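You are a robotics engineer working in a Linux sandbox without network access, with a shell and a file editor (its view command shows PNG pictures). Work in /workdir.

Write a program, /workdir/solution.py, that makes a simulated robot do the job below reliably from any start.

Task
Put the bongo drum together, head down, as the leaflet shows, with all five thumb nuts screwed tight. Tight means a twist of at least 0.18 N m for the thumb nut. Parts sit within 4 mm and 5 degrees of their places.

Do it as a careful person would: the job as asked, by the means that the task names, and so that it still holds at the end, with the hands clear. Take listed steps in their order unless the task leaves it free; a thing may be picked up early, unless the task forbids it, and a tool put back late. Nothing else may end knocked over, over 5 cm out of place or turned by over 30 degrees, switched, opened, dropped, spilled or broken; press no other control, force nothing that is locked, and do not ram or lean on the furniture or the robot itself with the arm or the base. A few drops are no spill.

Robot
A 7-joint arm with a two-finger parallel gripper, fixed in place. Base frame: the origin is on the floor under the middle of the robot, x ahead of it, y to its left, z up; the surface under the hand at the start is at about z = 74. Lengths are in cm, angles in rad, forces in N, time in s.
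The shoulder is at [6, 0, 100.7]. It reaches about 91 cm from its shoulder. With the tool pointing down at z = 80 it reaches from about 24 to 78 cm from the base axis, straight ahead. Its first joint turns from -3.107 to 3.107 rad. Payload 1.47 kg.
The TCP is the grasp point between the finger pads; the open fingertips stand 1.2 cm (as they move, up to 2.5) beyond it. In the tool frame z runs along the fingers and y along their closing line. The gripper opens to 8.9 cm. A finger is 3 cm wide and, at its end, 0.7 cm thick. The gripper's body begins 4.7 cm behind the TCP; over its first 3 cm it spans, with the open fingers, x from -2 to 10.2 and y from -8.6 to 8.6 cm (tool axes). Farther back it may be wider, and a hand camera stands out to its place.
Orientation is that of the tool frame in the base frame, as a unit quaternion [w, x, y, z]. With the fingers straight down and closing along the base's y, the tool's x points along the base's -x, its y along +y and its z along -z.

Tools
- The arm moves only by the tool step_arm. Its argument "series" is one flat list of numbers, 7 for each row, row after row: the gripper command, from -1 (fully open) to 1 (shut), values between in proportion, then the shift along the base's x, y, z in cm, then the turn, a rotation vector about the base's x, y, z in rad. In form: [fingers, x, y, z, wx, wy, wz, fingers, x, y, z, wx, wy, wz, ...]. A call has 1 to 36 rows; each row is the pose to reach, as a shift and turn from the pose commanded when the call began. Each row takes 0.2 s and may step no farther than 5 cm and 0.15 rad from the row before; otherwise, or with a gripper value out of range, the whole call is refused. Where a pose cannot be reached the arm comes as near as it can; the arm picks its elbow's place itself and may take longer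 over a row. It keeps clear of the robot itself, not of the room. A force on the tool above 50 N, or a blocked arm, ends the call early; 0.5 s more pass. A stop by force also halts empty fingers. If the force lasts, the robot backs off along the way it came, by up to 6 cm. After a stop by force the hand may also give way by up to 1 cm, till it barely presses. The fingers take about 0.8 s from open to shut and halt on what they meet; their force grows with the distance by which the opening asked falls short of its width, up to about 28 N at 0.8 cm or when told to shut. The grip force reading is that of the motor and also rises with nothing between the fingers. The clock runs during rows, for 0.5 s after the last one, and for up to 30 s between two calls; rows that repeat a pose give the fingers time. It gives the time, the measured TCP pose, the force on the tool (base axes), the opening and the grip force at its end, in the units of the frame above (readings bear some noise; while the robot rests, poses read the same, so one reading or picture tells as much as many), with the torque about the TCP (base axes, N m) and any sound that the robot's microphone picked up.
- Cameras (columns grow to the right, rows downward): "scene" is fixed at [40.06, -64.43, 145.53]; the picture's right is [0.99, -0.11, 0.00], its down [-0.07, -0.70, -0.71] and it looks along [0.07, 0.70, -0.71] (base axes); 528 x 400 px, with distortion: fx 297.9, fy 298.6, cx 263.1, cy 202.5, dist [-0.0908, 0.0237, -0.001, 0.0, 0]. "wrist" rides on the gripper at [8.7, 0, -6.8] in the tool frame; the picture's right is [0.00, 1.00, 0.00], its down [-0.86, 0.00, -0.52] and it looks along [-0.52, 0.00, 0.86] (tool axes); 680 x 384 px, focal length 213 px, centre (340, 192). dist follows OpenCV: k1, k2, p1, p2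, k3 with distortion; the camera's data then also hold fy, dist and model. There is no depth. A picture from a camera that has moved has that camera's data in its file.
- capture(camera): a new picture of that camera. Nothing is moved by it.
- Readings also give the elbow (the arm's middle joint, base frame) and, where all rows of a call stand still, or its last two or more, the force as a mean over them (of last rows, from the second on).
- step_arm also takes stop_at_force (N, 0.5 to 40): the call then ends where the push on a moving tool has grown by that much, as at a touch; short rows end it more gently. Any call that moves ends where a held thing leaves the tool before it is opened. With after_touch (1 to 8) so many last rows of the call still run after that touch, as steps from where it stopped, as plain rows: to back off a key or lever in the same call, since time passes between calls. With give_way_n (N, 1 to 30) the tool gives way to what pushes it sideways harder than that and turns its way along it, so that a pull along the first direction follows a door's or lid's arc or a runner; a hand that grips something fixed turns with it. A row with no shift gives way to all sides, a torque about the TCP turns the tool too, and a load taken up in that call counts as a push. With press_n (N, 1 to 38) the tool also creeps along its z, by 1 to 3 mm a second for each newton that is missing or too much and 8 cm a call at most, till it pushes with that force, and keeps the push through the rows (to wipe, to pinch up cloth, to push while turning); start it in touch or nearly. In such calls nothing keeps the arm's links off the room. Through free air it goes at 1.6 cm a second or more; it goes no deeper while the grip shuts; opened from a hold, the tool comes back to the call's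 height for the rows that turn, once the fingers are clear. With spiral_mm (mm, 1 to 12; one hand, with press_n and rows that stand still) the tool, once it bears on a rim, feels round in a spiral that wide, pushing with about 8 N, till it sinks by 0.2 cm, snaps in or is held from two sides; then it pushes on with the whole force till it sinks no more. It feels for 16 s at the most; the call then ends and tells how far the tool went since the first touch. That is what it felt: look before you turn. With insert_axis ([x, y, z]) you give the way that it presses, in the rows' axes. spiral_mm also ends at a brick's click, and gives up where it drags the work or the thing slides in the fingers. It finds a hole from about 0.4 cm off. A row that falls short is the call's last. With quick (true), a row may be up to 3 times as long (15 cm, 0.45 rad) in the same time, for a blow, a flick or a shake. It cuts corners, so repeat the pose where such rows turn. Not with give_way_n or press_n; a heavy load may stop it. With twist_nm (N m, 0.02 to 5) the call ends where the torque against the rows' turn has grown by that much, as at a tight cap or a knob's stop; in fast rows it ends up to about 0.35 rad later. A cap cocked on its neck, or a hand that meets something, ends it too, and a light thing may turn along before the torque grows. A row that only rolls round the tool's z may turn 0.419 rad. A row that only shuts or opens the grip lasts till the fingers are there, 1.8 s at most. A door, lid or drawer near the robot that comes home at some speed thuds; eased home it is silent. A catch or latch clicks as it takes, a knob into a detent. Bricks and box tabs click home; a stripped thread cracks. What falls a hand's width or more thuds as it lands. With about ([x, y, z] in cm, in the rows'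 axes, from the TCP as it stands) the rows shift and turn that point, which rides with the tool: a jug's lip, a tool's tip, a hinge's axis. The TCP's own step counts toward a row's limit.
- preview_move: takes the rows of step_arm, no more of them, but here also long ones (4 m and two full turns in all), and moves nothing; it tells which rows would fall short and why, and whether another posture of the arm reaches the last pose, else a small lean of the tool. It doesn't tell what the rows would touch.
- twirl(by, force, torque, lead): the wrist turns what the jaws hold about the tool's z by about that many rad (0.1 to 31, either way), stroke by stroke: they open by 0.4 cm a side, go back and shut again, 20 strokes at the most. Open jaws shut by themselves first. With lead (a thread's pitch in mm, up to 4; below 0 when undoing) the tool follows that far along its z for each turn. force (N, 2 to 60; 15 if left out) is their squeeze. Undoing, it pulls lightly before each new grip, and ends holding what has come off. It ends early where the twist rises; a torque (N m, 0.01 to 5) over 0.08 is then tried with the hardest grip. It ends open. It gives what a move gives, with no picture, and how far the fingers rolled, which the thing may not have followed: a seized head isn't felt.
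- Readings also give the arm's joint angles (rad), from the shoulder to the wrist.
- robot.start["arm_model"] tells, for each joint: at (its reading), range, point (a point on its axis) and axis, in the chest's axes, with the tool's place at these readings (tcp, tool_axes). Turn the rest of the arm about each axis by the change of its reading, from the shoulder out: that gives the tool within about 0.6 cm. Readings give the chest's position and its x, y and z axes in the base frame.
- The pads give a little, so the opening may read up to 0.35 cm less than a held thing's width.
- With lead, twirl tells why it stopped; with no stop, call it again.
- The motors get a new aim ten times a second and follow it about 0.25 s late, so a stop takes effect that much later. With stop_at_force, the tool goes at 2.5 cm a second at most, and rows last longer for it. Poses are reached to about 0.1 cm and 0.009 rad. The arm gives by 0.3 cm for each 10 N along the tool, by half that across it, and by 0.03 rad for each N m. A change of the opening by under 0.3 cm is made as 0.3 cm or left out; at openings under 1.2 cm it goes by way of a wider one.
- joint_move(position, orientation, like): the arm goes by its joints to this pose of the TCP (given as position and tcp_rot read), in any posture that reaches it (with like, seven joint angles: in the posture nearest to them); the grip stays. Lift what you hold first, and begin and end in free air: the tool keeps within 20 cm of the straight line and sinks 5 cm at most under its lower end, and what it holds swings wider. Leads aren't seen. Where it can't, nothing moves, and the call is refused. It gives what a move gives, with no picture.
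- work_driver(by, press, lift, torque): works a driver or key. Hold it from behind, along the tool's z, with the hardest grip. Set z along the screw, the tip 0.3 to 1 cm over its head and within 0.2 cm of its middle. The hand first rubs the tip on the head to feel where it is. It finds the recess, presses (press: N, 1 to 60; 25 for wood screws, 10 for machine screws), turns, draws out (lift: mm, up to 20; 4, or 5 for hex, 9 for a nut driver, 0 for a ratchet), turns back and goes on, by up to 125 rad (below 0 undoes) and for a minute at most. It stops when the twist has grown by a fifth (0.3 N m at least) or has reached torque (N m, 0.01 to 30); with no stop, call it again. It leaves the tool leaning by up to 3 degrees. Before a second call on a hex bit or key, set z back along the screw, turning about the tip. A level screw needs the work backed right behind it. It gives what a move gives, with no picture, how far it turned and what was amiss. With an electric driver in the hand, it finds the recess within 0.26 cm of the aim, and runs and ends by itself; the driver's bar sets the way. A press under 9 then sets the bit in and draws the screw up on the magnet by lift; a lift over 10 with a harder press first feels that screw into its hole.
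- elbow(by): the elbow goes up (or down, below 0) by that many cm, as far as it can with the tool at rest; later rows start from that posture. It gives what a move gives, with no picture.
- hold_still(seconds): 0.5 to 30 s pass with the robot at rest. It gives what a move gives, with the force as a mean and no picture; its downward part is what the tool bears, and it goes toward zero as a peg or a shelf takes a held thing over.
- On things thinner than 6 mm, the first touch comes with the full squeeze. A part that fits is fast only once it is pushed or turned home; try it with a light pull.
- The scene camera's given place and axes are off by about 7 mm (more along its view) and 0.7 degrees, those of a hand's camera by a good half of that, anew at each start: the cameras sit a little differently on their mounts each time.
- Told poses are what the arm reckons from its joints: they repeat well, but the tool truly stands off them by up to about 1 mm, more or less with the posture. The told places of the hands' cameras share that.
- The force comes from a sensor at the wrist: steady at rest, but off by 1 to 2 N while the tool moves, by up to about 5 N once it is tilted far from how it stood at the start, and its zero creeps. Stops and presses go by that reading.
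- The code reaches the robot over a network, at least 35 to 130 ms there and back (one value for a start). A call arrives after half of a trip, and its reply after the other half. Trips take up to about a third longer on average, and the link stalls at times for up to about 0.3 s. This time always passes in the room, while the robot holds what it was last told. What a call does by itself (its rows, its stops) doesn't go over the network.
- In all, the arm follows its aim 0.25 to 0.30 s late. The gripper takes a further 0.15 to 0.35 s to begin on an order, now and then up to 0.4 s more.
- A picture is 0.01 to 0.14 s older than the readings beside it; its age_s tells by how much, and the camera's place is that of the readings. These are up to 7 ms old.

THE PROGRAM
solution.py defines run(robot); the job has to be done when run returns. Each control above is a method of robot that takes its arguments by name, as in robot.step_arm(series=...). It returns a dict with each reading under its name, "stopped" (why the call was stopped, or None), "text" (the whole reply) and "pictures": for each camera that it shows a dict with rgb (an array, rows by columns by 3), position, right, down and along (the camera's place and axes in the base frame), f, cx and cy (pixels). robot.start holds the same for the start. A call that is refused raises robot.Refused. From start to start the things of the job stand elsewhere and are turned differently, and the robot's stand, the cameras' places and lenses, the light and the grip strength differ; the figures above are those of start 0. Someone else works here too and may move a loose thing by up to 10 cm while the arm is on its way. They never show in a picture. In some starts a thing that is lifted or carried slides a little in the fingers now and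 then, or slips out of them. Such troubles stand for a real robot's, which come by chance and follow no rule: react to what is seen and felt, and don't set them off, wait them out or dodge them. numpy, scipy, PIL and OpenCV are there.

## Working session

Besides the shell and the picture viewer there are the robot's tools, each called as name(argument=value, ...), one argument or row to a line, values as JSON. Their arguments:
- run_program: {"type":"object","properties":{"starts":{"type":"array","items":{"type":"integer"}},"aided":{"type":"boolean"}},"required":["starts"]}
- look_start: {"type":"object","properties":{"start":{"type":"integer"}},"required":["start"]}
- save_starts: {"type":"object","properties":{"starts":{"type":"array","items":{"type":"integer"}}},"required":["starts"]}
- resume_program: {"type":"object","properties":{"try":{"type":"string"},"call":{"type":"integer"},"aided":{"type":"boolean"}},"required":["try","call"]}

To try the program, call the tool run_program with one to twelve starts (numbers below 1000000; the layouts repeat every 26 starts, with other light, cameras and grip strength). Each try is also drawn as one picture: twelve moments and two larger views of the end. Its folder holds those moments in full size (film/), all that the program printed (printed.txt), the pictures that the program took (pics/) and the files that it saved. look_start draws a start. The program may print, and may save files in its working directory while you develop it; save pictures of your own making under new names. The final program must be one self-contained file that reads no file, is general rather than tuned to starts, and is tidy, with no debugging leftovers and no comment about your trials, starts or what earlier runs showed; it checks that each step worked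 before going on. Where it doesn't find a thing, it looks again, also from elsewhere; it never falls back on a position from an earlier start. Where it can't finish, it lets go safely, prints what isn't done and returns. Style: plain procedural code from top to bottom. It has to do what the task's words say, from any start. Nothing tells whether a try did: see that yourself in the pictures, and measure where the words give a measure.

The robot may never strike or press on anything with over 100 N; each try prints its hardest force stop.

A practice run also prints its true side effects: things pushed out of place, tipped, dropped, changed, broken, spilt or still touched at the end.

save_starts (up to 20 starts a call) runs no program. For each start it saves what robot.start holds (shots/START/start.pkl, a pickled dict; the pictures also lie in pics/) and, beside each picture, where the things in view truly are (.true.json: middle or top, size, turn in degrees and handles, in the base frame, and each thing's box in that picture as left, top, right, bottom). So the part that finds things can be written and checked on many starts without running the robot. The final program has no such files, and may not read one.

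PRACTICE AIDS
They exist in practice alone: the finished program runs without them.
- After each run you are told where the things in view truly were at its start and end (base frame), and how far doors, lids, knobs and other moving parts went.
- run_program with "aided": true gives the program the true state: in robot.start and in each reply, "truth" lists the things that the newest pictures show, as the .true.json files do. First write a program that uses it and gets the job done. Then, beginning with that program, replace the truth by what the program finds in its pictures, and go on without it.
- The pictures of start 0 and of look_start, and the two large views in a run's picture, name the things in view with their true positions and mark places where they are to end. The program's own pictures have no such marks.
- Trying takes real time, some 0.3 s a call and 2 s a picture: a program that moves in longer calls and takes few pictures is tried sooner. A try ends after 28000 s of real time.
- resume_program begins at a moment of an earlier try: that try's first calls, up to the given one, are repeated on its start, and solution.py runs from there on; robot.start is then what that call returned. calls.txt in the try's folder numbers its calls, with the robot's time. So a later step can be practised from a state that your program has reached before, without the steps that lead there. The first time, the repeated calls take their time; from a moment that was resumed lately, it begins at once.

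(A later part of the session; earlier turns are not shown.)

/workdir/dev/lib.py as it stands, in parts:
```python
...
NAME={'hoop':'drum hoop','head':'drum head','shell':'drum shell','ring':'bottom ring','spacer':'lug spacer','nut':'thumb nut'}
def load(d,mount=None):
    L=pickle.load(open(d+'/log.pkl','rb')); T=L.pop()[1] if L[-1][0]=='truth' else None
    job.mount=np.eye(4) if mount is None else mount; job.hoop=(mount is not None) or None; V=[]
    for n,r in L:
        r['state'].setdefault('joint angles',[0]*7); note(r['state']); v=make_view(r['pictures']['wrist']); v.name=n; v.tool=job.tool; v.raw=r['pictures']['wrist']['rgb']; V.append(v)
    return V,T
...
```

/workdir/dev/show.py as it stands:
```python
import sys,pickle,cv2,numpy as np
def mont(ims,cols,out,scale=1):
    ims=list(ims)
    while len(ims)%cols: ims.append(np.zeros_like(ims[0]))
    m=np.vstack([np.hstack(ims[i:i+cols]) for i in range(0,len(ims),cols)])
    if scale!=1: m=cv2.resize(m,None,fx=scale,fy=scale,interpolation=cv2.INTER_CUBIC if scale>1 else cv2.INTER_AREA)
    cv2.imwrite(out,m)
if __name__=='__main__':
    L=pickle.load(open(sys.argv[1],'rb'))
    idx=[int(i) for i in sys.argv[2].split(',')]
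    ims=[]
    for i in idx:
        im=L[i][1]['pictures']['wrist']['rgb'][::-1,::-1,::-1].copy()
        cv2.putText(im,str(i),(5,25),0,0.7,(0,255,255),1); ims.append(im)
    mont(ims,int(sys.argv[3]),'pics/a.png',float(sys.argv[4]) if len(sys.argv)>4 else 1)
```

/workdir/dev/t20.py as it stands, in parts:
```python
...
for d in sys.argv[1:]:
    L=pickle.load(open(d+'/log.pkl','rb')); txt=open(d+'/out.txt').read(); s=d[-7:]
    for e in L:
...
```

```bash
cd /workdir && cat > dev/drops.py <<'E'
# where dropped parts landed
from lib import *
import re
for d in sys.argv[1:]:
    txt=open(d+'/out.txt').read().split('\n'); L=None
    for i,l in enumerate(txt):
        m=re.match(r'TROUBLE the (\w+) has slipped',l)
        if not m: continue
        L=L or pickle.load(open(d+'/log.pkl','rb')); prev=txt[i-1]; n=int(prev.split()[0]); kind=m.group(1)
        old={tuple(t['centre']) for e in L if e['n']<n for t in e['truth'] or []}
        new={(tuple(t['centre']),t['tilt']) for e in L if n<e['n']<n+20 for t in e['truth'] or [] if t['name']==NAME[kind] and all(np.linalg.norm(np.subtract(t['centre'],o))>0.5 for o in old)}
        hoop=[e for e in L if e['n']<n][-1]['parts'][0][1][:3,3]
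        print(d[5:],n,kind,prev.split()[2][-18:],re.search(r't [\d.]+ (\[[^]]*\])',prev).group(1),'->',[(c,t,'axis %.1f'%np.linalg.norm((c-hoop)[:2])) for c,t in new][:2])
E
python dev/drops.py runs/013* runs/016*; for s in 4 25; do python - <<E
import pickle
L=pickle.load(open('/workdir/runs/016_start$s/log.pkl','rb')); print({(t['name'][-6:],tuple(t['centre']),t['tilt']) for e in L[-3:] for t in e['truth'] if t['tilt']>2})
E
done; grep -h "twirl" runs/016_start25/out.txt | sed 's/ F \[.*q \[[^]]*\]//' | cut -c1-230 | head -24
```

```text
013_start11 142 head rise>travel>move [28.62, 37.12, 96.1] -> []
013_start7 58 head y_over>travel>move [-15.91, 38.7, 90.69] -> [((-21.7, 36.3, 74.9), 0, 'axis 29.3')]
016_start24 475 nut >bring>carry>cross [25.35, 58.37, 96.11] -> [((16.7, 62.1, 75.3), 90, 'axis 14.7')]
016_start25 198 spacer ng>fetch>take>move [23.49, -36.08, 80.65] -> []
016_start25 318 spacer ng>fetch>take>move [28.06, -58.76, 80.71] -> []
016_start25 376 nut g>carry>go_up>move [25.32, -47.46, 95.68] -> []
016_start25 438 nut g>carry>go_up>move [25.38, -47.25, 91.4] -> []
016_start4 121 ring g>carry>go_up>move [41.14, -35.45, 95.57] -> [((46.9, -35.6, 74.9), 0, 'axis 24.4')]
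016_start4 378 nut >bring>carry>cross [30.77, -19.73, 96.77] -> []
016_start4 437 nut g>carry>go_up>move [34.17, -4.98, 88.75] -> []
016_start8 487 nut ng>fetch>take>move [7.62, 41.37, 80.8] -> [((10.6, 44.8, 74.7), 180, 'axis 13.4')]
{('mb nut', (57.9, -4.8, 89.7), 180)}
set()
417 twirl fit_nut>screw_tight {'by': 31, 'force': 15, 'torque': 0.26, 'lead': 1.25} t 787.1 [53.03, -12.91, 91.93]  {'fingers rolled': 18.326, 'strokes': 7}
418 twirl fit_nut>screw_tight {'by': 31, 'force': 15, 'torque': 0.26, 'lead': 1.25} t 849.1 [53.01, -12.96, 91.54]  {'fingers rolled': 15.708, 'strokes': 6}
419 twirl fit_nut>screw_tight {'by': 31, 'force': 15, 'torque': 0.26, 'lead': 1.25} t 884.7 [53.1, -12.97, 91.4] the twist at the wrist rose to the torque asked for {'fingers rolled': 3.979, 'strokes': 4}
473 twirl fit_nut>screw_tight {'by': 31, 'force': 15, 'torque': 0.26, 'lead': 1.25} t 1040.1 [33.84, -8.11, 92.18]  {'fingers rolled': 12.497, 'strokes': 5}
474 twirl fit_nut>screw_tight {'by': 31, 'force': 15, 'torque': 0.26, 'lead': 1.25} t 1111.9 [33.96, -8.07, 92.11]  {'fingers rolled': 16.424, 'strokes': 6}
475 twirl fit_nut>screw_tight {'by': 31, 'force': 15, 'torque': 0.26, 'lead': 1.25} t 1173.3 [33.88, -7.86, 92.12] the twist at the wrist rose to the torque asked for {'fingers rolled': 8.796, 'strokes': 5}
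511 twirl fit_nut>screw_tight {'by': 31, 'force': 15, 'torque': 0.26, 'lead': 1.25} t 1306.6 [46.54, -23.18, 91.89]  {'fingers rolled': 18.326, 'strokes': 7}
512 twirl fit_nut>screw_tight {'by': 31, 'force': 15, 'torque': 0.26, 'lead': 1.25} t 1367.3 [46.53, -23.26, 91.5]  {'fingers rolled': 15.708, 'strokes': 6}
513 twirl fit_nut>screw_tight {'by': 31, 'force': 15, 'torque': 0.26, 'lead': 1.25} t 1401.9 [46.56, -23.21, 91.36] the twist at the wrist rose to the torque asked for {'fingers rolled': 3.857, 'strokes': 4}
545 twirl fit_nut>screw_tight {'by': 31, 'force': 15, 'torque': 0.26, 'lead': 1.25} t 1529.6 [44.84, -3.26, 91.66]  {'fingers rolled': 18.5, 'strokes': 7}
546 twirl fit_nut>screw_tight {'by': 31, 'force': 15, 'torque': 0.26, 'lead': 1.25} t 1591.0 [44.8, -3.27, 91.16]  {'fingers rolled': 15.708, 'strokes': 6}
547 twirl fit_nut>screw_tight {'by': 31, 'force': 15, 'torque': 0.26, 'lead': 1.25} t 1624.7 [44.9, -3.29, 91.11] the twist at the wrist rose to the torque asked for {'fingers rolled': 3.194, 'strokes': 4}
579 twirl fit_nut>screw_tight {'by': 31, 'force': 15, 'torque': 0.26, 'lead': 1.25} t 1740.2 [34.31, -19.95, 92.2]  {'fingers rolled': 19.199, 'strokes': 7}
580 twirl fit_nut>screw_tight {'by': 31, 'force': 15, 'torque': 0.26, 'lead': 1.25} t 1801.9 [34.25, -19.87, 92.07]  {'fingers rolled': 15.708, 'strokes': 6}
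581 twirl fit_nut>screw_tight {'by': 31, 'force': 15, 'torque': 0.26, 'lead': 1.25} t 1827.2 [34.29, -19.95, 92.07] the twist at the wrist rose to the torque asked for {'fingers rolled': 2.583, 'strokes': 3}
595 twirl tighten>screw_tight {'by': 31, 'force': 15, 'torque': 0.26, 'lead': 1.25} t 1860.4 [52.75, -12.78, 91.71] the twist at the wrist rose to the torque asked for {'fingers rolled': 0.14, 'strokes': 2}
609 twirl tighten>screw_tight {'by': 31, 'force': 15, 'torque': 0.26, 'lead': 1.25} t 1894.9 [33.59, -7.84, 91.87] the twist at the wrist rose to the torque asked for {'fingers rolled': 0.017, 'strokes': 2}
623 twirl tighten>screw_tight {'by': 31, 'force': 15, 'torque': 0.26, 'lead': 1.25} t 1929.0 [46.23, -23.15, 91.76] the twist at the wrist rose to the torque asked for {'fingers rolled': 0.192, 'strokes': 2}
637 twirl tighten>screw_tight {'by': 31, 'force': 15, 'torque': 0.26, 'lead': 1.25} t 1962.8 [45.03, -3.32, 91.82] the twist at the wrist rose to the torque asked for {'fingers rolled': 0.0, 'strokes': 2}
651 twirl tighten>screw_tight {'by': 31, 'force': 15, 'torque': 0.26, 'lead': 1.25} t 1996.7 [34.37, -20.07, 91.85] the twist at the wrist rose to the torque asked for {'fingers rolled': 0.192, 'strokes': 2}
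```

```bash
cd /workdir && ls && wc -l src/*.py && cat mk.sh && cat src/10_top.py src/20_arm.py
```

```text
dev
mk.sh
mont.py
pics
runs
shots
solution.py
src
src_v1
start0
survey.py
  136 src/10_top.py
  170 src/20_arm.py
   90 src/30_shapes.py
  244 src/40_vision.py
  108 src/50_plan.py
  198 src/60_find.py
  299 src/70_work.py
 1245 total
#!/bin/bash
# mk.sh -> dev build; mk.sh final -> final build; mk.sh extra.py -> dev build with a _main
cd /workdir
if [ "$1" = final ]; then cat src/*.py > solution.py; else cat src/*.py dev/hook.py $1 > solution.py; fi
python -m py_compile solution.py && rm -rf __pycache__
"""Puts the bongo drum together, head down: head, shell, bottom ring, spacers, thumb nuts.

Lengths are in cm, angles in rad. A pose is a 4 x 4 matrix in the base frame. A part's own
frame has its origin in the middle of its underside, with z up and x towards a lug or an eye.
"""
from contextlib import suppress
from itertools import product
from types import SimpleNamespace

import cv2
import numpy as np
from scipy.optimize import least_squares
from scipy.spatial import ConvexHull
from scipy.spatial.transform import Rotation

# The robot
SHOULDER = np.array([6.0, 0.0, 100.7])
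MAST = np.array([-9.0, 15.0])    # the upright post on the robot's stand
FULL_OPENING = 8.9
JOINT_RANGE = np.transpose([(-2.95, 2.95), (-1.9, 1.9), (-2.9, 2.9), (0.62, 3.1), (-1.9, 1.9), (-0.3, 3.0),
                            (-2.7, 2.7)])   # as far as they are used
FINGER = ((0.8, 0.5, 0), (1.35, 3.5, 0.5), (2.4, 4.8, 3.5), (3.7, 9.0, 4.8))   # thickness, back, front
HAND_BODY = (((-2.0, 2.8), (-5, 5), (-9, -4.7)), ((-3.6, 3.6), (-5, 5), (-15, -9)),
             ((-5.3, -3.6), (-1.5, 1.5), (-11.6, -8.3)))
CAMERA_BODY = (((7.4, 10.3), (-1.2, 1.2), (-9.7, -6.7)),
               ((3.6, 5.8), (-0.5, 0.5), (-12.5, -10)), ((5.8, 7.4), (-0.5, 0.5), (-11, -8.8)))
WRIST_BODY = (((-5, 5), (-5, 5), (-27, -15)),)

# The parts
LUG_CIRCLE = 10.4
PITCH_ANGLE = 2 * np.pi / 5
CIRCLES = {"hoop": (0.9, (7.18, 8.7, 9.4)), "head": (1.9, (8.5,)), "shell": (12.5, (5.45, 6.27)),
           "ring": (1.8, (5.45, 7.2)), "spacer": (0.9, (0.5, 1.0)), "nut": (1.5, (0.42, 1.38))}
SMALL = ("spacer", "nut")
COUNT = {"hoop": 1, "head": 1, "shell": 1, "ring": 1, "spacer": 5, "nut": 5}
STUD_TIP = 16.8
THREAD_TOP = 15.7                # where a nut comes to rest before it is turned
THREAD_LEAD = 1.25               # mm
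TIGHT = 0.26                     # N m
SEAT = {"head": 0.6, "shell": 0.9, "ring": 12.2, "spacer": 14.0, "nut": 14.9}   # over the bench
# Where a part is taken: radius, height of the fingertips, thickness, slope of the wall, opening before
GRIPS = {"hoop": (LUG_CIRCLE, 11.2, 1.4, 0, 3.6), "head": (8.17, 0.7, 0.7, 0, 3.0),
         "shell": (6.1, 9.7, 0.85, 0.1, 3.4), "ring": (6.35, 0.2, 1.7, 0, 4.0),
         "spacer": (0, 0.1, 2.0, 0, 3.8), "nut": (0, 0.25, 2.7, 0, 4.4)}
LEANS = {"hoop": (0,), "head": (0.14,), "any": (0, 0.1, -0.1, 0.2, -0.2, 0.3, -0.3, 0.4, -0.4, 0.5, 0.6, 0.7, 0.8)}
CROSSWISE = (0, 2, 4, 1, 3)
# Where a part's colour is taken (radius, height, radius on the bench), and the limits of its log ratios
TINTS = {"hoop": ((5.5, 0, 12.5), (-0.3, 0.25), (-0.12, 0.12), (-0.1, 0.1)),
         "head": ((5.0, 0.2, 11), (0.0, 0.7), (-0.08, 0.25), (0.09, 0.45)),
         "shell": ((5.85, 12.5, 10.5), (-1.5, 0.4), (0.2, 1.2), (0.0, 0.7)),
         "ring": ((6.3, 1.8, 9.5), (-1.6, -0.12), (-0.1, 0.18), (-0.1, 0.13)),
         "spacer": ((0.75, 0.9, 1.9), (0.15, 1.2), (-0.14, 0.14), (-0.06, 0.16)),
         "nut": ((0.9, 1.5, 2.5), (-1.0, 1.2), (-0.15, 0.6), (0.25, 2.0))}
LEAST_VOTE = {"hoop": 0.33, "head": 0.45, "shell": 0.4, "ring": 0.33, "spacer": 0.7, "nut": 0.55}
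SURE = {"hoop": 0.4, "head": 0.55, "shell": 0.5, "ring": 0.35, "spacer": 0.55, "nut": 0.5}
# Plays for fit(), along and about x, y and z: of a part on the bench, and of one on its seat
LYING = (2, 2, 0, 0, 0, 0.2)
NEARBY = (0.5, 0.5, 0, 0, 0, 0.04)
SEAT_PLAY = {"spacer": (0.08, 0.08, 0.05, 0, 0, 0), "nut": (0.08, 0.08, 0.3, 0, 0, 0),
             "any": (0.3, 0.3, 0.3, 0.03, 0.03, 0.02)}

# The camera
EDGE_NOISE = 4.0                 # grey levels per pixel
SIGHT = 55.0                     # how far off a part can be made out

# The room
BENCH = 74.0
CRUISE = 106.0                   # the TCP's height for looking over the bench
OVER = 96.0                      # the TCP's height for moves across the drum
CARRY = BENCH + STUD_TIP + 2.5   # the same for a held part's underside
STUD_REACH = 67.8                # how far from the shoulder the upright hand can work on a stud

job = SimpleNamespace()


class Trouble(Exception):
    """A step has not worked."""


# ---------------------------------------------------------------- poses

def pose(position=(0, 0, 0), turn=(0, 0, 0)):
    matrix = np.eye(4)
    matrix[:3, :3] = cv2.Rodrigues(np.array(turn, float))[0]
    matrix[:3, 3] = position
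    return matrix


def spun(angle):
    return pose(turn=(0, 0, angle))


def shifted(matrix, x=0.0, y=0.0, z=0.0):
    return pose((x, y, z)) @ matrix


def placed(matrix, points):
    return np.asarray(points) @ matrix[:3, :3].T + matrix[:3, 3]


def turn_between(start, end):
    return Rotation.from_matrix(end[:3, :3] @ start[:3, :3].T).as_rotvec()


def wrap(angle):
    return (angle + np.pi) % (2 * np.pi) - np.pi


def heading(angle):
    return np.array([np.cos(angle), np.sin(angle), 0.0])


def bearing_of(point):
    return np.arctan2(point[1] - SHOULDER[1], point[0] - SHOULDER[0])


def range_of(point):
    return np.hypot(point[1] - SHOULDER[1], point[0] - SHOULDER[0])


def hand_down(position, facing, lean=0.0):
    """Fingers down, camera looking towards `facing`; a lean above 0 lifts the camera."""
    return pose(position, (0, 0, facing)) @ pose(turn=(0, np.pi + lean, 0))


def facing_of(tool):
    return np.arctan2(-tool[0, 1], tool[1, 1])


def roll_of(tool):
    """About where the last joint stands at this pose."""
    return wrap(bearing_of(tool[:3, 3]) - facing_of(tool) - np.pi)


def polar(distance, bearing, z):
    return SHOULDER * (1, 1, 0) + distance * heading(bearing) + (0, 0, z)


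# ---------------------------------------------------------------- the arm

def arm_at(angles):
    """The tool's pose, and a point and the direction of each joint's axis."""
    model = job.robot.start["arm_model"]
    frame, points, axes = pose((0, 0, SHOULDER[2])), [], []
    for angle, at, point, axis in zip(angles, model["at"], model["point"], model["axis"]):
        points.append(placed(frame, point))
        axes.append(frame[:3, :3] @ axis)
        joint = pose(turn=np.multiply(axis, angle - at))
        joint[:3, 3] = point - joint[:3, :3] @ point
        frame = frame @ joint
    tool = pose(model["tcp"])
    tool[:3, :3] = np.transpose(model["tool_axes"])
    return frame @ tool, np.array(points), np.array(axes)


def solve_arm(tool, swing):
    """Joint angles for a pose, with the elbow `swing` cm to the right of the arm's plane; or None."""
    bearing = bearing_of(tool[:3, 3])
    right = heading(bearing - np.pi / 2)
    twist = min(swing / 10, 1) if bearing > 1.5 else -swing / 20
    angles = np.array([bearing - twist, 0.3 if bearing > 1.5 else -0.3, twist, 1.7, 0, 1.3, roll_of(tool)])
    for count in range(20):
        now, points, axes = arm_at(angles)
        miss = np.r_[tool[:3, 3] - now[:3, 3], 30 * turn_between(now, tool)]
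        if count > 7 and np.linalg.norm(miss) < 0.1:
            return angles
        elbow = np.cross(axes, points[3] - points) @ right * (np.arange(7) < 3)
        slopes = np.vstack([np.cross(axes, now[:3, 3] - points).T, 30 * axes.T,
                            0.1 * elbow, 0.2 * np.eye(7)[2], 0.3 * np.eye(7)])
        wishes = np.array([0.1 * (swing - (points[3] - SHOULDER) @ right), 0.2 * (twist - angles[2])])
        step = np.linalg.lstsq(slopes, np.r_[miss, wishes * (count < 10), np.zeros(7)], rcond=None)[0]
        angles = np.clip(angles + step / max(1, np.abs(step).max() / 0.4), *JOINT_RANGE)
    return None


def mast_gap(angles):
    """How near the upper arm and the forearm come to the mast."""
    points = arm_at(angles)[1]
    limbs = np.linspace(points[[1, 3]], points[[3, 4]], 9)
    return np.linalg.norm(limbs[..., :2] - MAST, axis=-1).min()


def posture(*tools):
    """Joint angles for the first pose, with an elbow that is off the mast at all of them; or None."""
    for swing in (0, 4, -4, 8, -8, 12, -12, 16, 20):
        postures = [solve_arm(tool, swing) for tool in tools]
        if all(angles is not None for angles in postures):
            if min(map(mast_gap, postures)) > 11.5:
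                return postures[0]
        elif swing == 0:
            break
    return None


def within_reach(tool):
    """The pose itself, or one moved towards the arm's middle range till it can be reached."""
    inward = heading(bearing_of(tool[:3, 3])) * np.sign(45 - range_of(tool[:3, 3]))
    for distance in range(0, 24, 2):
        if posture(shifted(tool, *distance * inward)) is not None:
            return shifted(tool, *distance * inward)
    return None


def note(reply):
    """Keeps the newest readings, and notices when a held part has gone."""
    w, x, y, z = reply["tcp_rot"]
    job.tool = pose(reply["position"], Rotation.from_quat([x, y, z, w]).as_rotvec())
    job.angles, job.width = np.array(reply["joint angles"]), reply["gripper_width"]
    if job.held and job.width < job.held.width - 0.4:
        job.dropped, job.held, job.doubtful = job.held, None, job.tool[:3, 3]
        raise Trouble(f"the {job.dropped.kind} has slipped from the fingers")
    return reply


def run_rows(rows, **options):
    """Runs rows of (shift, turn) with the present grip."""
    series = [float(value) for row in rows for value in (job.grip, *row)]
    return note(job.robot.step_arm(series=series, **options))


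def set_fingers(opening):
    job.grip = 1 - 2 * opening / FULL_OPENING
    run_rows([np.zeros(6)])


def move(goal, pace=4.0, **options):
    """Goes straight to a pose, at most `pace` cm a row, and comes to rest there."""
    way = np.r_[(goal - job.tool)[:3, 3], turn_between(job.tool, goal)]
    count = int(max(np.linalg.norm(way[:3]) / pace, np.linalg.norm(way[3:]) / 0.13)) + 1
    count = min(count, 35)
    run_rows([way * min(row / count, 1) for row in range(1, count + 2)], **options)


def travel(goal, **options):
    """Goes straight through free air, and checks that the tool got there."""
    move(goal, **options)
    if np.linalg.norm((goal - job.tool)[:3, 3]) > 1.0:
        raise Trouble("the hand didn't get to its place")


def underside():
    """Points on the underside of the held part, or between the fingertips; in the tool frame."""
    if job.held:
        return placed(job.hold, [RADIUS[job.held.kind] * heading(angle) for angle in np.arange(8) * np.pi / 4])
    return np.array([(0, 0, 2.5)])


def waypoints(goal, count):
    """Poses on an arc round the robot, on the way to a goal, along which the wrist doesn't wind up."""
    middle = underside().mean(0)
    swing = bearing_of(goal[:3, 3]) - bearing_of(job.tool[:3, 3]) - roll_of(goal) + roll_of(job.tool)
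    tilt = turn_between(job.tool, spun(-swing) @ goal)
    start, end = (np.array([range_of(point), bearing_of(point), point[2]])
                  for point in (placed(job.tool, middle), placed(goal, middle)))
    tools = []
    for share in np.arange(1, count) / count:
        distance, bearing, z = start + share * (end - start)
        tool = spun(share * swing) @ pose(turn=share * tilt) @ job.tool
        tool[:3, 3] = polar(max(distance, 36), bearing, z) - tool[:3, :3] @ middle
        tools.append(within_reach(tool))
    return [tool for tool in tools if tool is not None]


def is_direct(start, end):
    """Whether the joints can go straight between two postures: no sagging, no wide swing, no mast."""
    way = np.linspace(start, end, 7)
    tracks = np.array([placed(arm_at(angles)[0], underside()) for angles in way])
    middles, lowest = tracks.mean(1), tracks[..., 2].min(1)
    stray = np.linalg.norm(middles - np.linspace(middles[0], middles[-1], 7), axis=1).max()
    return stray < 5 and lowest.min() > lowest[[0, -1]].min() - 0.6 and min(map(mast_gap, way)) > 9.5


def cross(goal, *later):
    """Goes by the joints, over the parts, to a pose; in a posture that suits the later poses too."""
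    last = posture(goal, *later)
    if last is None:
        raise Trouble("a pose is out of reach")
    for count in (1, 2, 3, 4, 6):
        tools = waypoints(goal, count)
        postures = [posture(tool) for tool in tools] + [last]
        if all(map(is_direct, [job.angles] + postures, postures)):
            break
    for tool, angles in zip(tools + [goal], postures):
        x, y, z, w = Rotation.from_matrix(tool[:3, :3]).as_quat().tolist()
        try:
            note(job.robot.joint_move(position=tool[:3, 3].tolist(), orientation=[w, x, y, z],
                                      like=angles.tolist()))
        except job.robot.Refused:
            move(tool, pace=3.0)
        if np.linalg.norm((tool - job.tool)[:3, 3]) > 1.0:
            raise Trouble("the hand didn't get to its place")


def go_up(distance, pace=4.0):
    """Goes up, and towards the middle range where the arm doesn't reach straight up."""
    above = shifted(job.tool, z=distance)
    reached = within_reach(above)
    if distance > 0.3:
        move(above if reached is None else reached, pace)


def rise(height=OVER):
    """Takes the fingers off what is between them, and the hand up till it's over everything."""
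    if job.tool[2, 3] < OVER - 4:
        move(shifted(job.tool, z=4.0))
    go_up(height - job.tool[2, 3])
```

```bash
cd /workdir && cat src/30_shapes.py src/40_vision.py
```

```text
# ---------------------------------------------------------------- shapes

def rim(radius, z, side=0, at=(0, 0), arc=np.pi, middle=0.0):
    """Points of a level circular edge: place, direction, side it is seen from, bulge."""
    count = int(6 + arc * (6 + 3 * radius))
    angles = middle + arc * (2 * np.arange(count) + 1 - count) / count
    out = np.c_[np.cos(angles), np.sin(angles), np.zeros(count)]
    seen_from = side * out if side else np.tile((0, 0, 1), (count, 1))
    return np.c_[radius * out + (*at, z), np.cross((0, 0, 1), out), seen_from, np.zeros(count)]


def line(start, end, seen_from=(0, 0, 1), bulge=0.0, count=8):
    """Points of a straight edge; with a bulge, one outline of a rod round that line."""
    way = np.subtract(end, start) / np.linalg.norm(np.subtract(end, start))
    return np.c_[np.linspace(start, end, count), np.tile((*way, *seen_from, bulge), (count, 1))]


def edges_at(where, *edges):
    edges, turn = np.vstack(edges), where[:3, :3].T
    return np.c_[placed(where, edges[:, :3]), edges[:, 3:6] @ turn, edges[:, 6:9] @ turn, edges[:, 9]]


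def fivefold(*edges):
    return np.vstack([edges_at(spun(k * PITCH_ANGLE), *edges) for k in range(5)])


def rod(radius, low, high):
    return np.vstack([line((LUG_CIRCLE, 0, low), (LUG_CIRCLE, 0, high), bulge=bulge)
                      for bulge in (radius, -radius)])


NEAR, FAR = 1, -1
LUG = (LUG_CIRCLE, 0)
STUDS = fivefold(rod(0.39, 13.8, 16.3))
POSTS_OUTLINE = fivefold(rod(0.7, 9.0, 13.0))
EYE = rim(1.2, 1.8, at=LUG, arc=2.2)
RING_BODY = np.vstack([rim(5.5, 1.8), fivefold(
    rim(7.2, 1.8, arc=0.48, middle=np.pi / 5), line((7.4, 0.78, 1.8), (9.2, 0.78, 1.8), count=4),
    line((7.4, -0.78, 1.8), (9.2, -0.78, 1.8), count=4))])
EDGES = {
    "lugs": STUDS,
    "hoop": np.vstack([rim(7.2, 0.6), rim(9.41, 1.32), STUDS, POSTS_OUTLINE]),
    "head": np.vstack([rim(8.52, 1.9), rim(8.48, 0.05, NEAR), rim(7.82, 0.37, FAR)]),
    "shell": np.vstack([rim(6.3, 12.5), rim(5.47, 12.5), rim(7.71, 0.1, NEAR)]),
    "ring": np.vstack([RING_BODY, fivefold(EYE, rim(0.47, 1.8, at=LUG))]),
    "spacer": np.vstack([rim(1.01, 0.9), rim(1.0, 0, NEAR), rim(0.44, 0.85)]),
    "nut": np.vstack([rim(1.365, 1.5), rim(1.35, 0.4, NEAR), rim(0.38, 1.5)]),
}
# The edges that a part still shows on the finished drum
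SEATED_EDGES = {"head": EDGES["head"], "shell": EDGES["shell"], "ring": np.vstack([RING_BODY, fivefold(EYE)]),
                "spacer": np.vstack([rim(1.01, 0.9), rim(1.0, 0, NEAR)]),
                "nut": np.vstack([rim(1.365, 1.5), rim(1.35, 0.4, NEAR)])}
LUGS = [LUG_CIRCLE * heading(k * PITCH_ANGLE)[:2] for k in range(5)]
# What the hand must keep off, as upright tubes: x, y, inner radius, outer radius, top
POSTS = [(*lug, 0, radius, top) for lug in LUGS for radius, top in ((1.1, 1.3), (0.7, 13.3), (0.4, STUD_TIP))]
SOLIDS = {
    "lugs": POSTS,
    "hoop": POSTS + [(0, 0, 7.2, 9.4, 1.0)],
    "head": [(0, 0, 0, 8.5, 0.4), (0, 0, 7.8, 8.5, 1.9)],
    "shell": [(0, 0, 5.45, 6.4, 12.5), (0, 0, 5.8, 7.2, 9.5), (0, 0, 6.5, 7.9, 5.5)],
    "ring": [(0, 0, 5.5, 7.2, 1.8)] + [(*lug * out, 0, 1.2, 1.8) for lug in LUGS for out in (0.8, 1)],
    "spacer": [(0, 0, 0, 1.0, 0.9)],
    "nut": [(0, 0, 0, 1.4, 1.5)],
}
RADIUS = {"lugs": 11.3, "hoop": 11.3, "head": 8.5, "shell": 7.9, "ring": 11.6, "spacer": 1.0, "nut": 1.4}


def fingertip(opening):
    """How far the fingertips stand beyond the TCP."""
    return np.sqrt(5.5 ** 2 - (opening / 2 - 0.9) ** 2) - 3.0


def hand_blocks(opening):
    """The gripper as boxes in the tool frame: ((x, x), (y, y), (z, z))."""
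    tip, blocks = fingertip(opening), list(HAND_BODY)
    for side in (-1, 1):
        for thickness, back, front in FINGER:
            across = side * opening / 2, side * (opening / 2 + thickness)
            blocks.append(((-1.5, 1.5), across, (tip - back, tip - front)))
    return blocks


def block_points(block, spacing):
    """A grid of points on a box's faces."""
    ticks = [np.linspace(a, b, int(abs(b - a) / spacing) + 2) for a, b in block]
    grid = np.stack(np.meshgrid(*ticks), -1).reshape(-1, 3)
    return grid[np.any((grid == grid[0]) | (grid == grid[-1]), axis=1)]


# ---------------------------------------------------------------- seeing

def make_view(picture):
    axes = np.transpose([picture["right"], picture["down"], picture["along"]])
    rgb = cv2.GaussianBlur(picture["rgb"].astype(np.float32), (0, 0), 0.6)
    view = SimpleNamespace(
        told=pose(picture["position"], Rotation.from_matrix(axes).as_rotvec()),
        f=picture["f"], middle=np.array([picture["cx"], picture["cy"]]), rgb=np.rint(rgb).astype(np.uint8),
        slopes=[cv2.Scharr(rgb, -1, *way).astype(np.int16) for way in ((1, 0), (0, 1))],
        open=np.zeros(rgb.shape[:2], np.float32))
    view.open[3:-3, 3:-3] = 1
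    for block in hand_blocks(job.width):
        blank(view, placed(job.tool, block_points(block, 2.0)))
    return view


def blank(view, points):
    """Marks the area that some points span as hidden in a view."""
    pixels, local = project(view, points)
    if np.any(local[:, 2] > 1.5):
        hull = cv2.convexHull(pixels[local[:, 2] > 1.5].astype(np.int32))
        cv2.fillConvexPoly(view.open, hull, 0)
        cv2.polylines(view.open, [hull], True, 0, 5 if job.hoop else 25)


def blank_part(view, part):
    for x, y, inner, outer, top in SOLIDS[part.kind]:
        for start in np.arange(0, 2 * np.pi, 0.3):
            blank(view, placed(part.pose, [(x, y, z) + radius * heading(angle) for z in (0, top)
                                           for radius in (inner, outer) for angle in (start, start + 0.3)]))


def look():
    return make_view(job.robot.capture(camera="wrist")["pictures"]["wrist"])


def camera_of(view):
    return view.told @ job.mount


def project(view, points):
    """Pixels of points, and the points in the camera's frame."""
    local = placed(np.linalg.inv(camera_of(view)), points)
    pixels = view.middle + view.f * local[..., :2] / np.maximum(local[..., 2:], 0.05)
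    return np.where(local[..., 2:] > 1, pixels, -99), local


def sample(image, pixels, method=cv2.INTER_LINEAR):
    grid = np.atleast_2d(pixels).astype(np.float32).reshape(len(pixels), -1, 2)
    return cv2.remap(image, grid, None, method).astype(np.float32).reshape(pixels.shape[:-1] + image.shape[2:])


def outline(view, edges, where):
    """The edge points that a view shows: their places, pixels and normals in the picture."""
    points = placed(where, edges[:, :3])
    way, seen_from = edges[:, 3:6] @ where[:3, :3].T, edges[:, 6:9] @ where[:3, :3].T
    sight = camera_of(view)[:3, 3] - points
    sight /= np.linalg.norm(sight, axis=1, keepdims=True)
    aside = np.cross(way, sight)
    spread = np.linalg.norm(aside, axis=1) + 1e-9
    points = points + aside * (edges[:, 9] / spread)[:, None]
    pixels = project(view, points)[0]
    along = project(view, points + 0.01 * way)[0] - pixels
    normals = along[:, ::-1] * (1, -1) / (np.linalg.norm(along, axis=1, keepdims=True) + 1e-9)
    shown = (np.sum(sight * seen_from, 1) > 0.15) & (spread > 0.3) & (sample(view.open, pixels) > 0.99)
    return points[shown], pixels[shown], normals[shown]


def edge_strength(view, pixels, normals):
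    """The picture's slope across and along the expected edges."""
    x, y = (sample(slope, pixels, cv2.INTER_CUBIC) / 32 for slope in view.slopes)
    nx, ny = normals[..., :1], normals[..., 1:]
    return np.linalg.norm(x * nx + y * ny, axis=-1), np.linalg.norm(x * ny - y * nx, axis=-1)


def edge_offsets(view, pixels, normals, reach):
    """How far along its normal each pixel's edge lies, and how much it is to be trusted."""
    steps = np.arange(-reach - 0.5, reach + 0.6, 0.5)
    across, along = edge_strength(view, pixels[:, None] + steps[:, None] * normals[:, None],
                                  normals[:, None])
    left, top, right = across[:, :-2], across[:, 1:-1], across[:, 2:]
    peaks = (top > left) & (top >= right) & (top > 1.5 * along[:, 1:-1])
    trust = peaks * top ** 2 / (top ** 2 + EDGE_NOISE ** 2)
    best = np.arange(len(pixels)), np.argmax(trust / (1 + (steps[1:-1] / reach) ** 2), axis=1)
    fraction = 0.25 * (left - right)[best] / np.minimum((left - 2 * top + right)[best], -1e-6)
    return steps[1:-1][best[1]] + np.clip(fraction, -0.25, 0.25), trust[best]


def agreement(edges, where, views):
    """How well the views' edges agree with a pose (up to 1), and on how many points."""
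    total, count = 0.0, 0
    for view in views:
        _, pixels, normals = outline(view, edges, where)
        if len(pixels):
            across, along = edge_strength(view, pixels, normals)
            total += np.sum((across ** 2 - along ** 2) / (across ** 2 + along ** 2 + EDGE_NOISE ** 2))
            count += len(pixels)
    return total / (count + 5), count


def fit(parts, views, play, pivot=None, calibrate=False, reaches=(4, 3, 2, 1.5, 1.5), first=0.0):
    """Moves the parts' poses till their edges lie on those in the views. Gives the move, in plays.

    `play` says how far each may be off along and about the axes of `pivot`, or its own, and
    `first` by how many plays to move it first. With `calibrate`, the camera's place on its mount
    is fitted as well.
    """
    plays = np.r_[np.tile(play, len(parts)), np.repeat((1.0, 0.02), 3) * calibrate] + 1e-6
    moved, step = np.zeros(len(plays)), plays * first
    for reach in (*reaches, None):
        moved += step
        frames = [part.pose if pivot is None else pivot for part in parts]
        for part, frame, change in zip(parts, frames, step.reshape(-1, 6)):
            part.pose = frame @ pose(change[:3], change[3:]) @ np.linalg.inv(frame) @ part.pose
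        job.mount = job.mount @ pose(step[-6:-3], step[-3:]) if calibrate else job.mount
        if reach is None:
            return moved / plays
        normal, pull = np.diag(plays ** -2.0), -moved * plays ** -2.0
        for index, (part, frame) in enumerate(zip(parts, frames)):
            columns = np.r_[6 * index:6 * index + 6, -6:0]
            for view in views:
                points, pixels, normals = outline(view, part.edges, part.pose)
                if len(points) < 5:
                    continue
                offsets, trust = edge_offsets(view, pixels, normals, reach)
                local = project(view, points)[1]
                seen = np.c_[normals * view.f, -np.sum(normals * (pixels - view.middle), 1)]
                seen /= local[:, 2:]
                own = seen @ camera_of(view)[:3, :3].T @ frame[:3, :3]
                lever = placed(np.linalg.inv(frame), points)
                slopes = np.c_[own, np.cross(lever, own), -seen, -np.cross(local, seen)]
                weights = trust / (1 + (offsets / (0.4 * reach)) ** 2)
                normal[np.ix_(columns, columns)] += slopes.T * weights @ slopes
                pull[columns] += slopes.T * weights @ offsets
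        step = np.linalg.solve(normal, pull)


def fit_widely(part, views, play, pivot=None, tries=200):
    """Fits a part from many first guesses within its play, and keeps the best. Gives its agreement."""
    before, results = part.pose, []
    guesses = np.random.default_rng(0).normal(size=(tries, 12)) * np.linspace(0, 1.5, tries)[:, None]
    for guess in guesses:
        part.pose = before
        moved = fit([part], views, play, pivot, first=guess)
        score = agreement(part.edges, part.pose, views)[0]
        results.append((score - 0.004 * moved @ moved, score, part.pose))
    _, score, part.pose = max(results, key=lambda result: result[0])
    return score


def circle_votes(view, kind, centre, half, cell, floor):
    """A map round `centre` of how well the view shows a part's top circles there, 0 if unseen."""
    height, radii = CIRCLES[kind]
    border = int(max(radii) / cell) + 2
    ticks = cell * np.arange(-int(half / cell) - border, int(half / cell) + border + 1)
    x, y = np.meshgrid(centre[0] + ticks, centre[1] + ticks)
    pixels, local = project(view, np.dstack([x, y, np.full_like(x, floor + height)]))
    flat = sample(view.rgb, pixels)
    shown = cv2.erode(sample(view.open, pixels), None) * (local[..., 2] < SIGHT)
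    along_x, along_y = cv2.Scharr(flat, -1, 1, 0) / 32, cv2.Scharr(flat, -1, 0, 1) / 32
    xx, yy, xy = (np.sum(a * b, 2) for a, b in ((along_x, along_x), (along_y, along_y), (along_x, along_y)))
    scale = shown / (xx + yy + (EDGE_NOISE * cell * view.f / np.maximum(local[..., 2], 5)) ** 2)
    x, y = np.meshgrid(*[cell * np.arange(-border, border + 1)] * 2)
    rings = sum(np.exp(-0.5 * ((np.hypot(x, y) - radius) / (0.6 * cell)) ** 2) for radius in radii)
    rings, angles = rings / rings.sum(), 2 * np.arctan2(y, x)
    votes = (cv2.filter2D(scale * (xx - yy), -1, rings * np.cos(angles))
             + cv2.filter2D(scale * 2 * xy, -1, rings * np.sin(angles)))
    share = cv2.filter2D(shown, -1, rings)
    return (votes / np.maximum(share, 0.7))[border:-border, border:-border]


def has_colour(view, kind, spot, floor):
    """Whether a part at a spot has its kind's brightness, redness and yellowness, against the bench round it."""
    (radius, height, around), *limits = TINTS[kind]
    colours = []
    for circle in (rim(radius, floor + height, at=spot), rim(around, floor, at=spot)):
        pixels = project(view, circle[:, :3])[0]
        pixels = pixels[sample(view.open, pixels) > 0.99]
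        if len(pixels) < 4:
            return False
        colours.append(np.log(np.median(sample(view.rgb, pixels), 0) + 5))
    red, green, blue = colours[0] - colours[1]
    return all(low < value < high for value, (low, high) in zip((green, red - green, green - blue), limits))


def sightings(view, kind, centre, half, floor=BENCH):
    """The places within `half` of `centre` where a view shows a part of this kind."""
    cell = 0.125 if kind in SMALL else 0.25
    half = cell * int(half / cell)
    votes = circle_votes(view, kind, centre, half, cell, floor)
    found = []
    for row, column in np.argwhere((votes == cv2.dilate(votes, np.ones((15, 15)))) & (votes > LEAST_VOTE[kind])):
        spot = centre[:2] + cell * np.array([column, row]) - half
        if has_colour(view, kind, spot, floor):
            found.append(SimpleNamespace(view=view, spot=spot, vote=votes[row, column]))
    return found


def new_part(kind, where):
    return SimpleNamespace(kind=kind, pose=where, edges=EDGES[kind], lug=None, seat=None, rounds=0)


def spot_parts(kind, views, floor=BENCH):
    """The parts of a kind on which two views or more agree, the surest first."""
    seen = []
    for view in views:
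        camera = camera_of(view)
        seen += sightings(view, kind, camera[:3, 3] + 20 * camera[:3, 2], 45, floor)
    parts = []
    while seen:
        spots = np.array([one.spot for one in seen])
        together = np.linalg.norm(spots[:, None] - spots, axis=2) < (1.8 if kind in SMALL else 3.0)
        support = together @ np.array([one.vote ** 3 for one in seen])
        group = together[np.argmax(support)]
        if group.sum() > 1:
            parts.append(new_part(kind, pose((*spots[group].mean(0), floor))))
            parts[-1].seen = [one for one, inside in zip(seen, group) if inside]
            parts[-1].support = support.max()
        seen = [one for one, inside in zip(seen, group) if not inside]
    return parts


def calibrate_roughly(parts):
    """Fits the camera's place on its mount so that the views agree on where the parts are."""
    marks = [(index, one.view, project(one.view, (*one.spot, BENCH + CIRCLES[part.kind][0]))[0])
             for index, part in enumerate(parts) for one in part.seen]
    tops = np.array([part.pose[:3, 3] + (0, 0, CIRCLES[part.kind][0]) for part in parts])

    def misses(values):
        job.mount = pose(values[:3], 0.02 * values[3:6])
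        tops[:, :2] = values[6:].reshape(-1, 2)
        return np.concatenate([values[:6]] + [project(view, tops[index])[0] - pixel
                                              for index, view, pixel in marks])

    misses(least_squares(misses, np.r_[np.zeros(6), tops[:, :2].ravel()], loss="soft_l1", f_scale=0.5).x)
    for part, top in zip(parts, tops):
        part.pose[:2, 3] = top[:2]


def turn_to_lugs(part, views):
    """Finds which way the lugs of the hoop, or the eyes of the ring, point."""
    turns = [part.pose @ spun(angle) for angle in np.arange(-PITCH_ANGLE / 2, PITCH_ANGLE / 2, 0.015)]
    part.pose = max(turns, key=lambda where: agreement(part.edges, where, views)[0])
```

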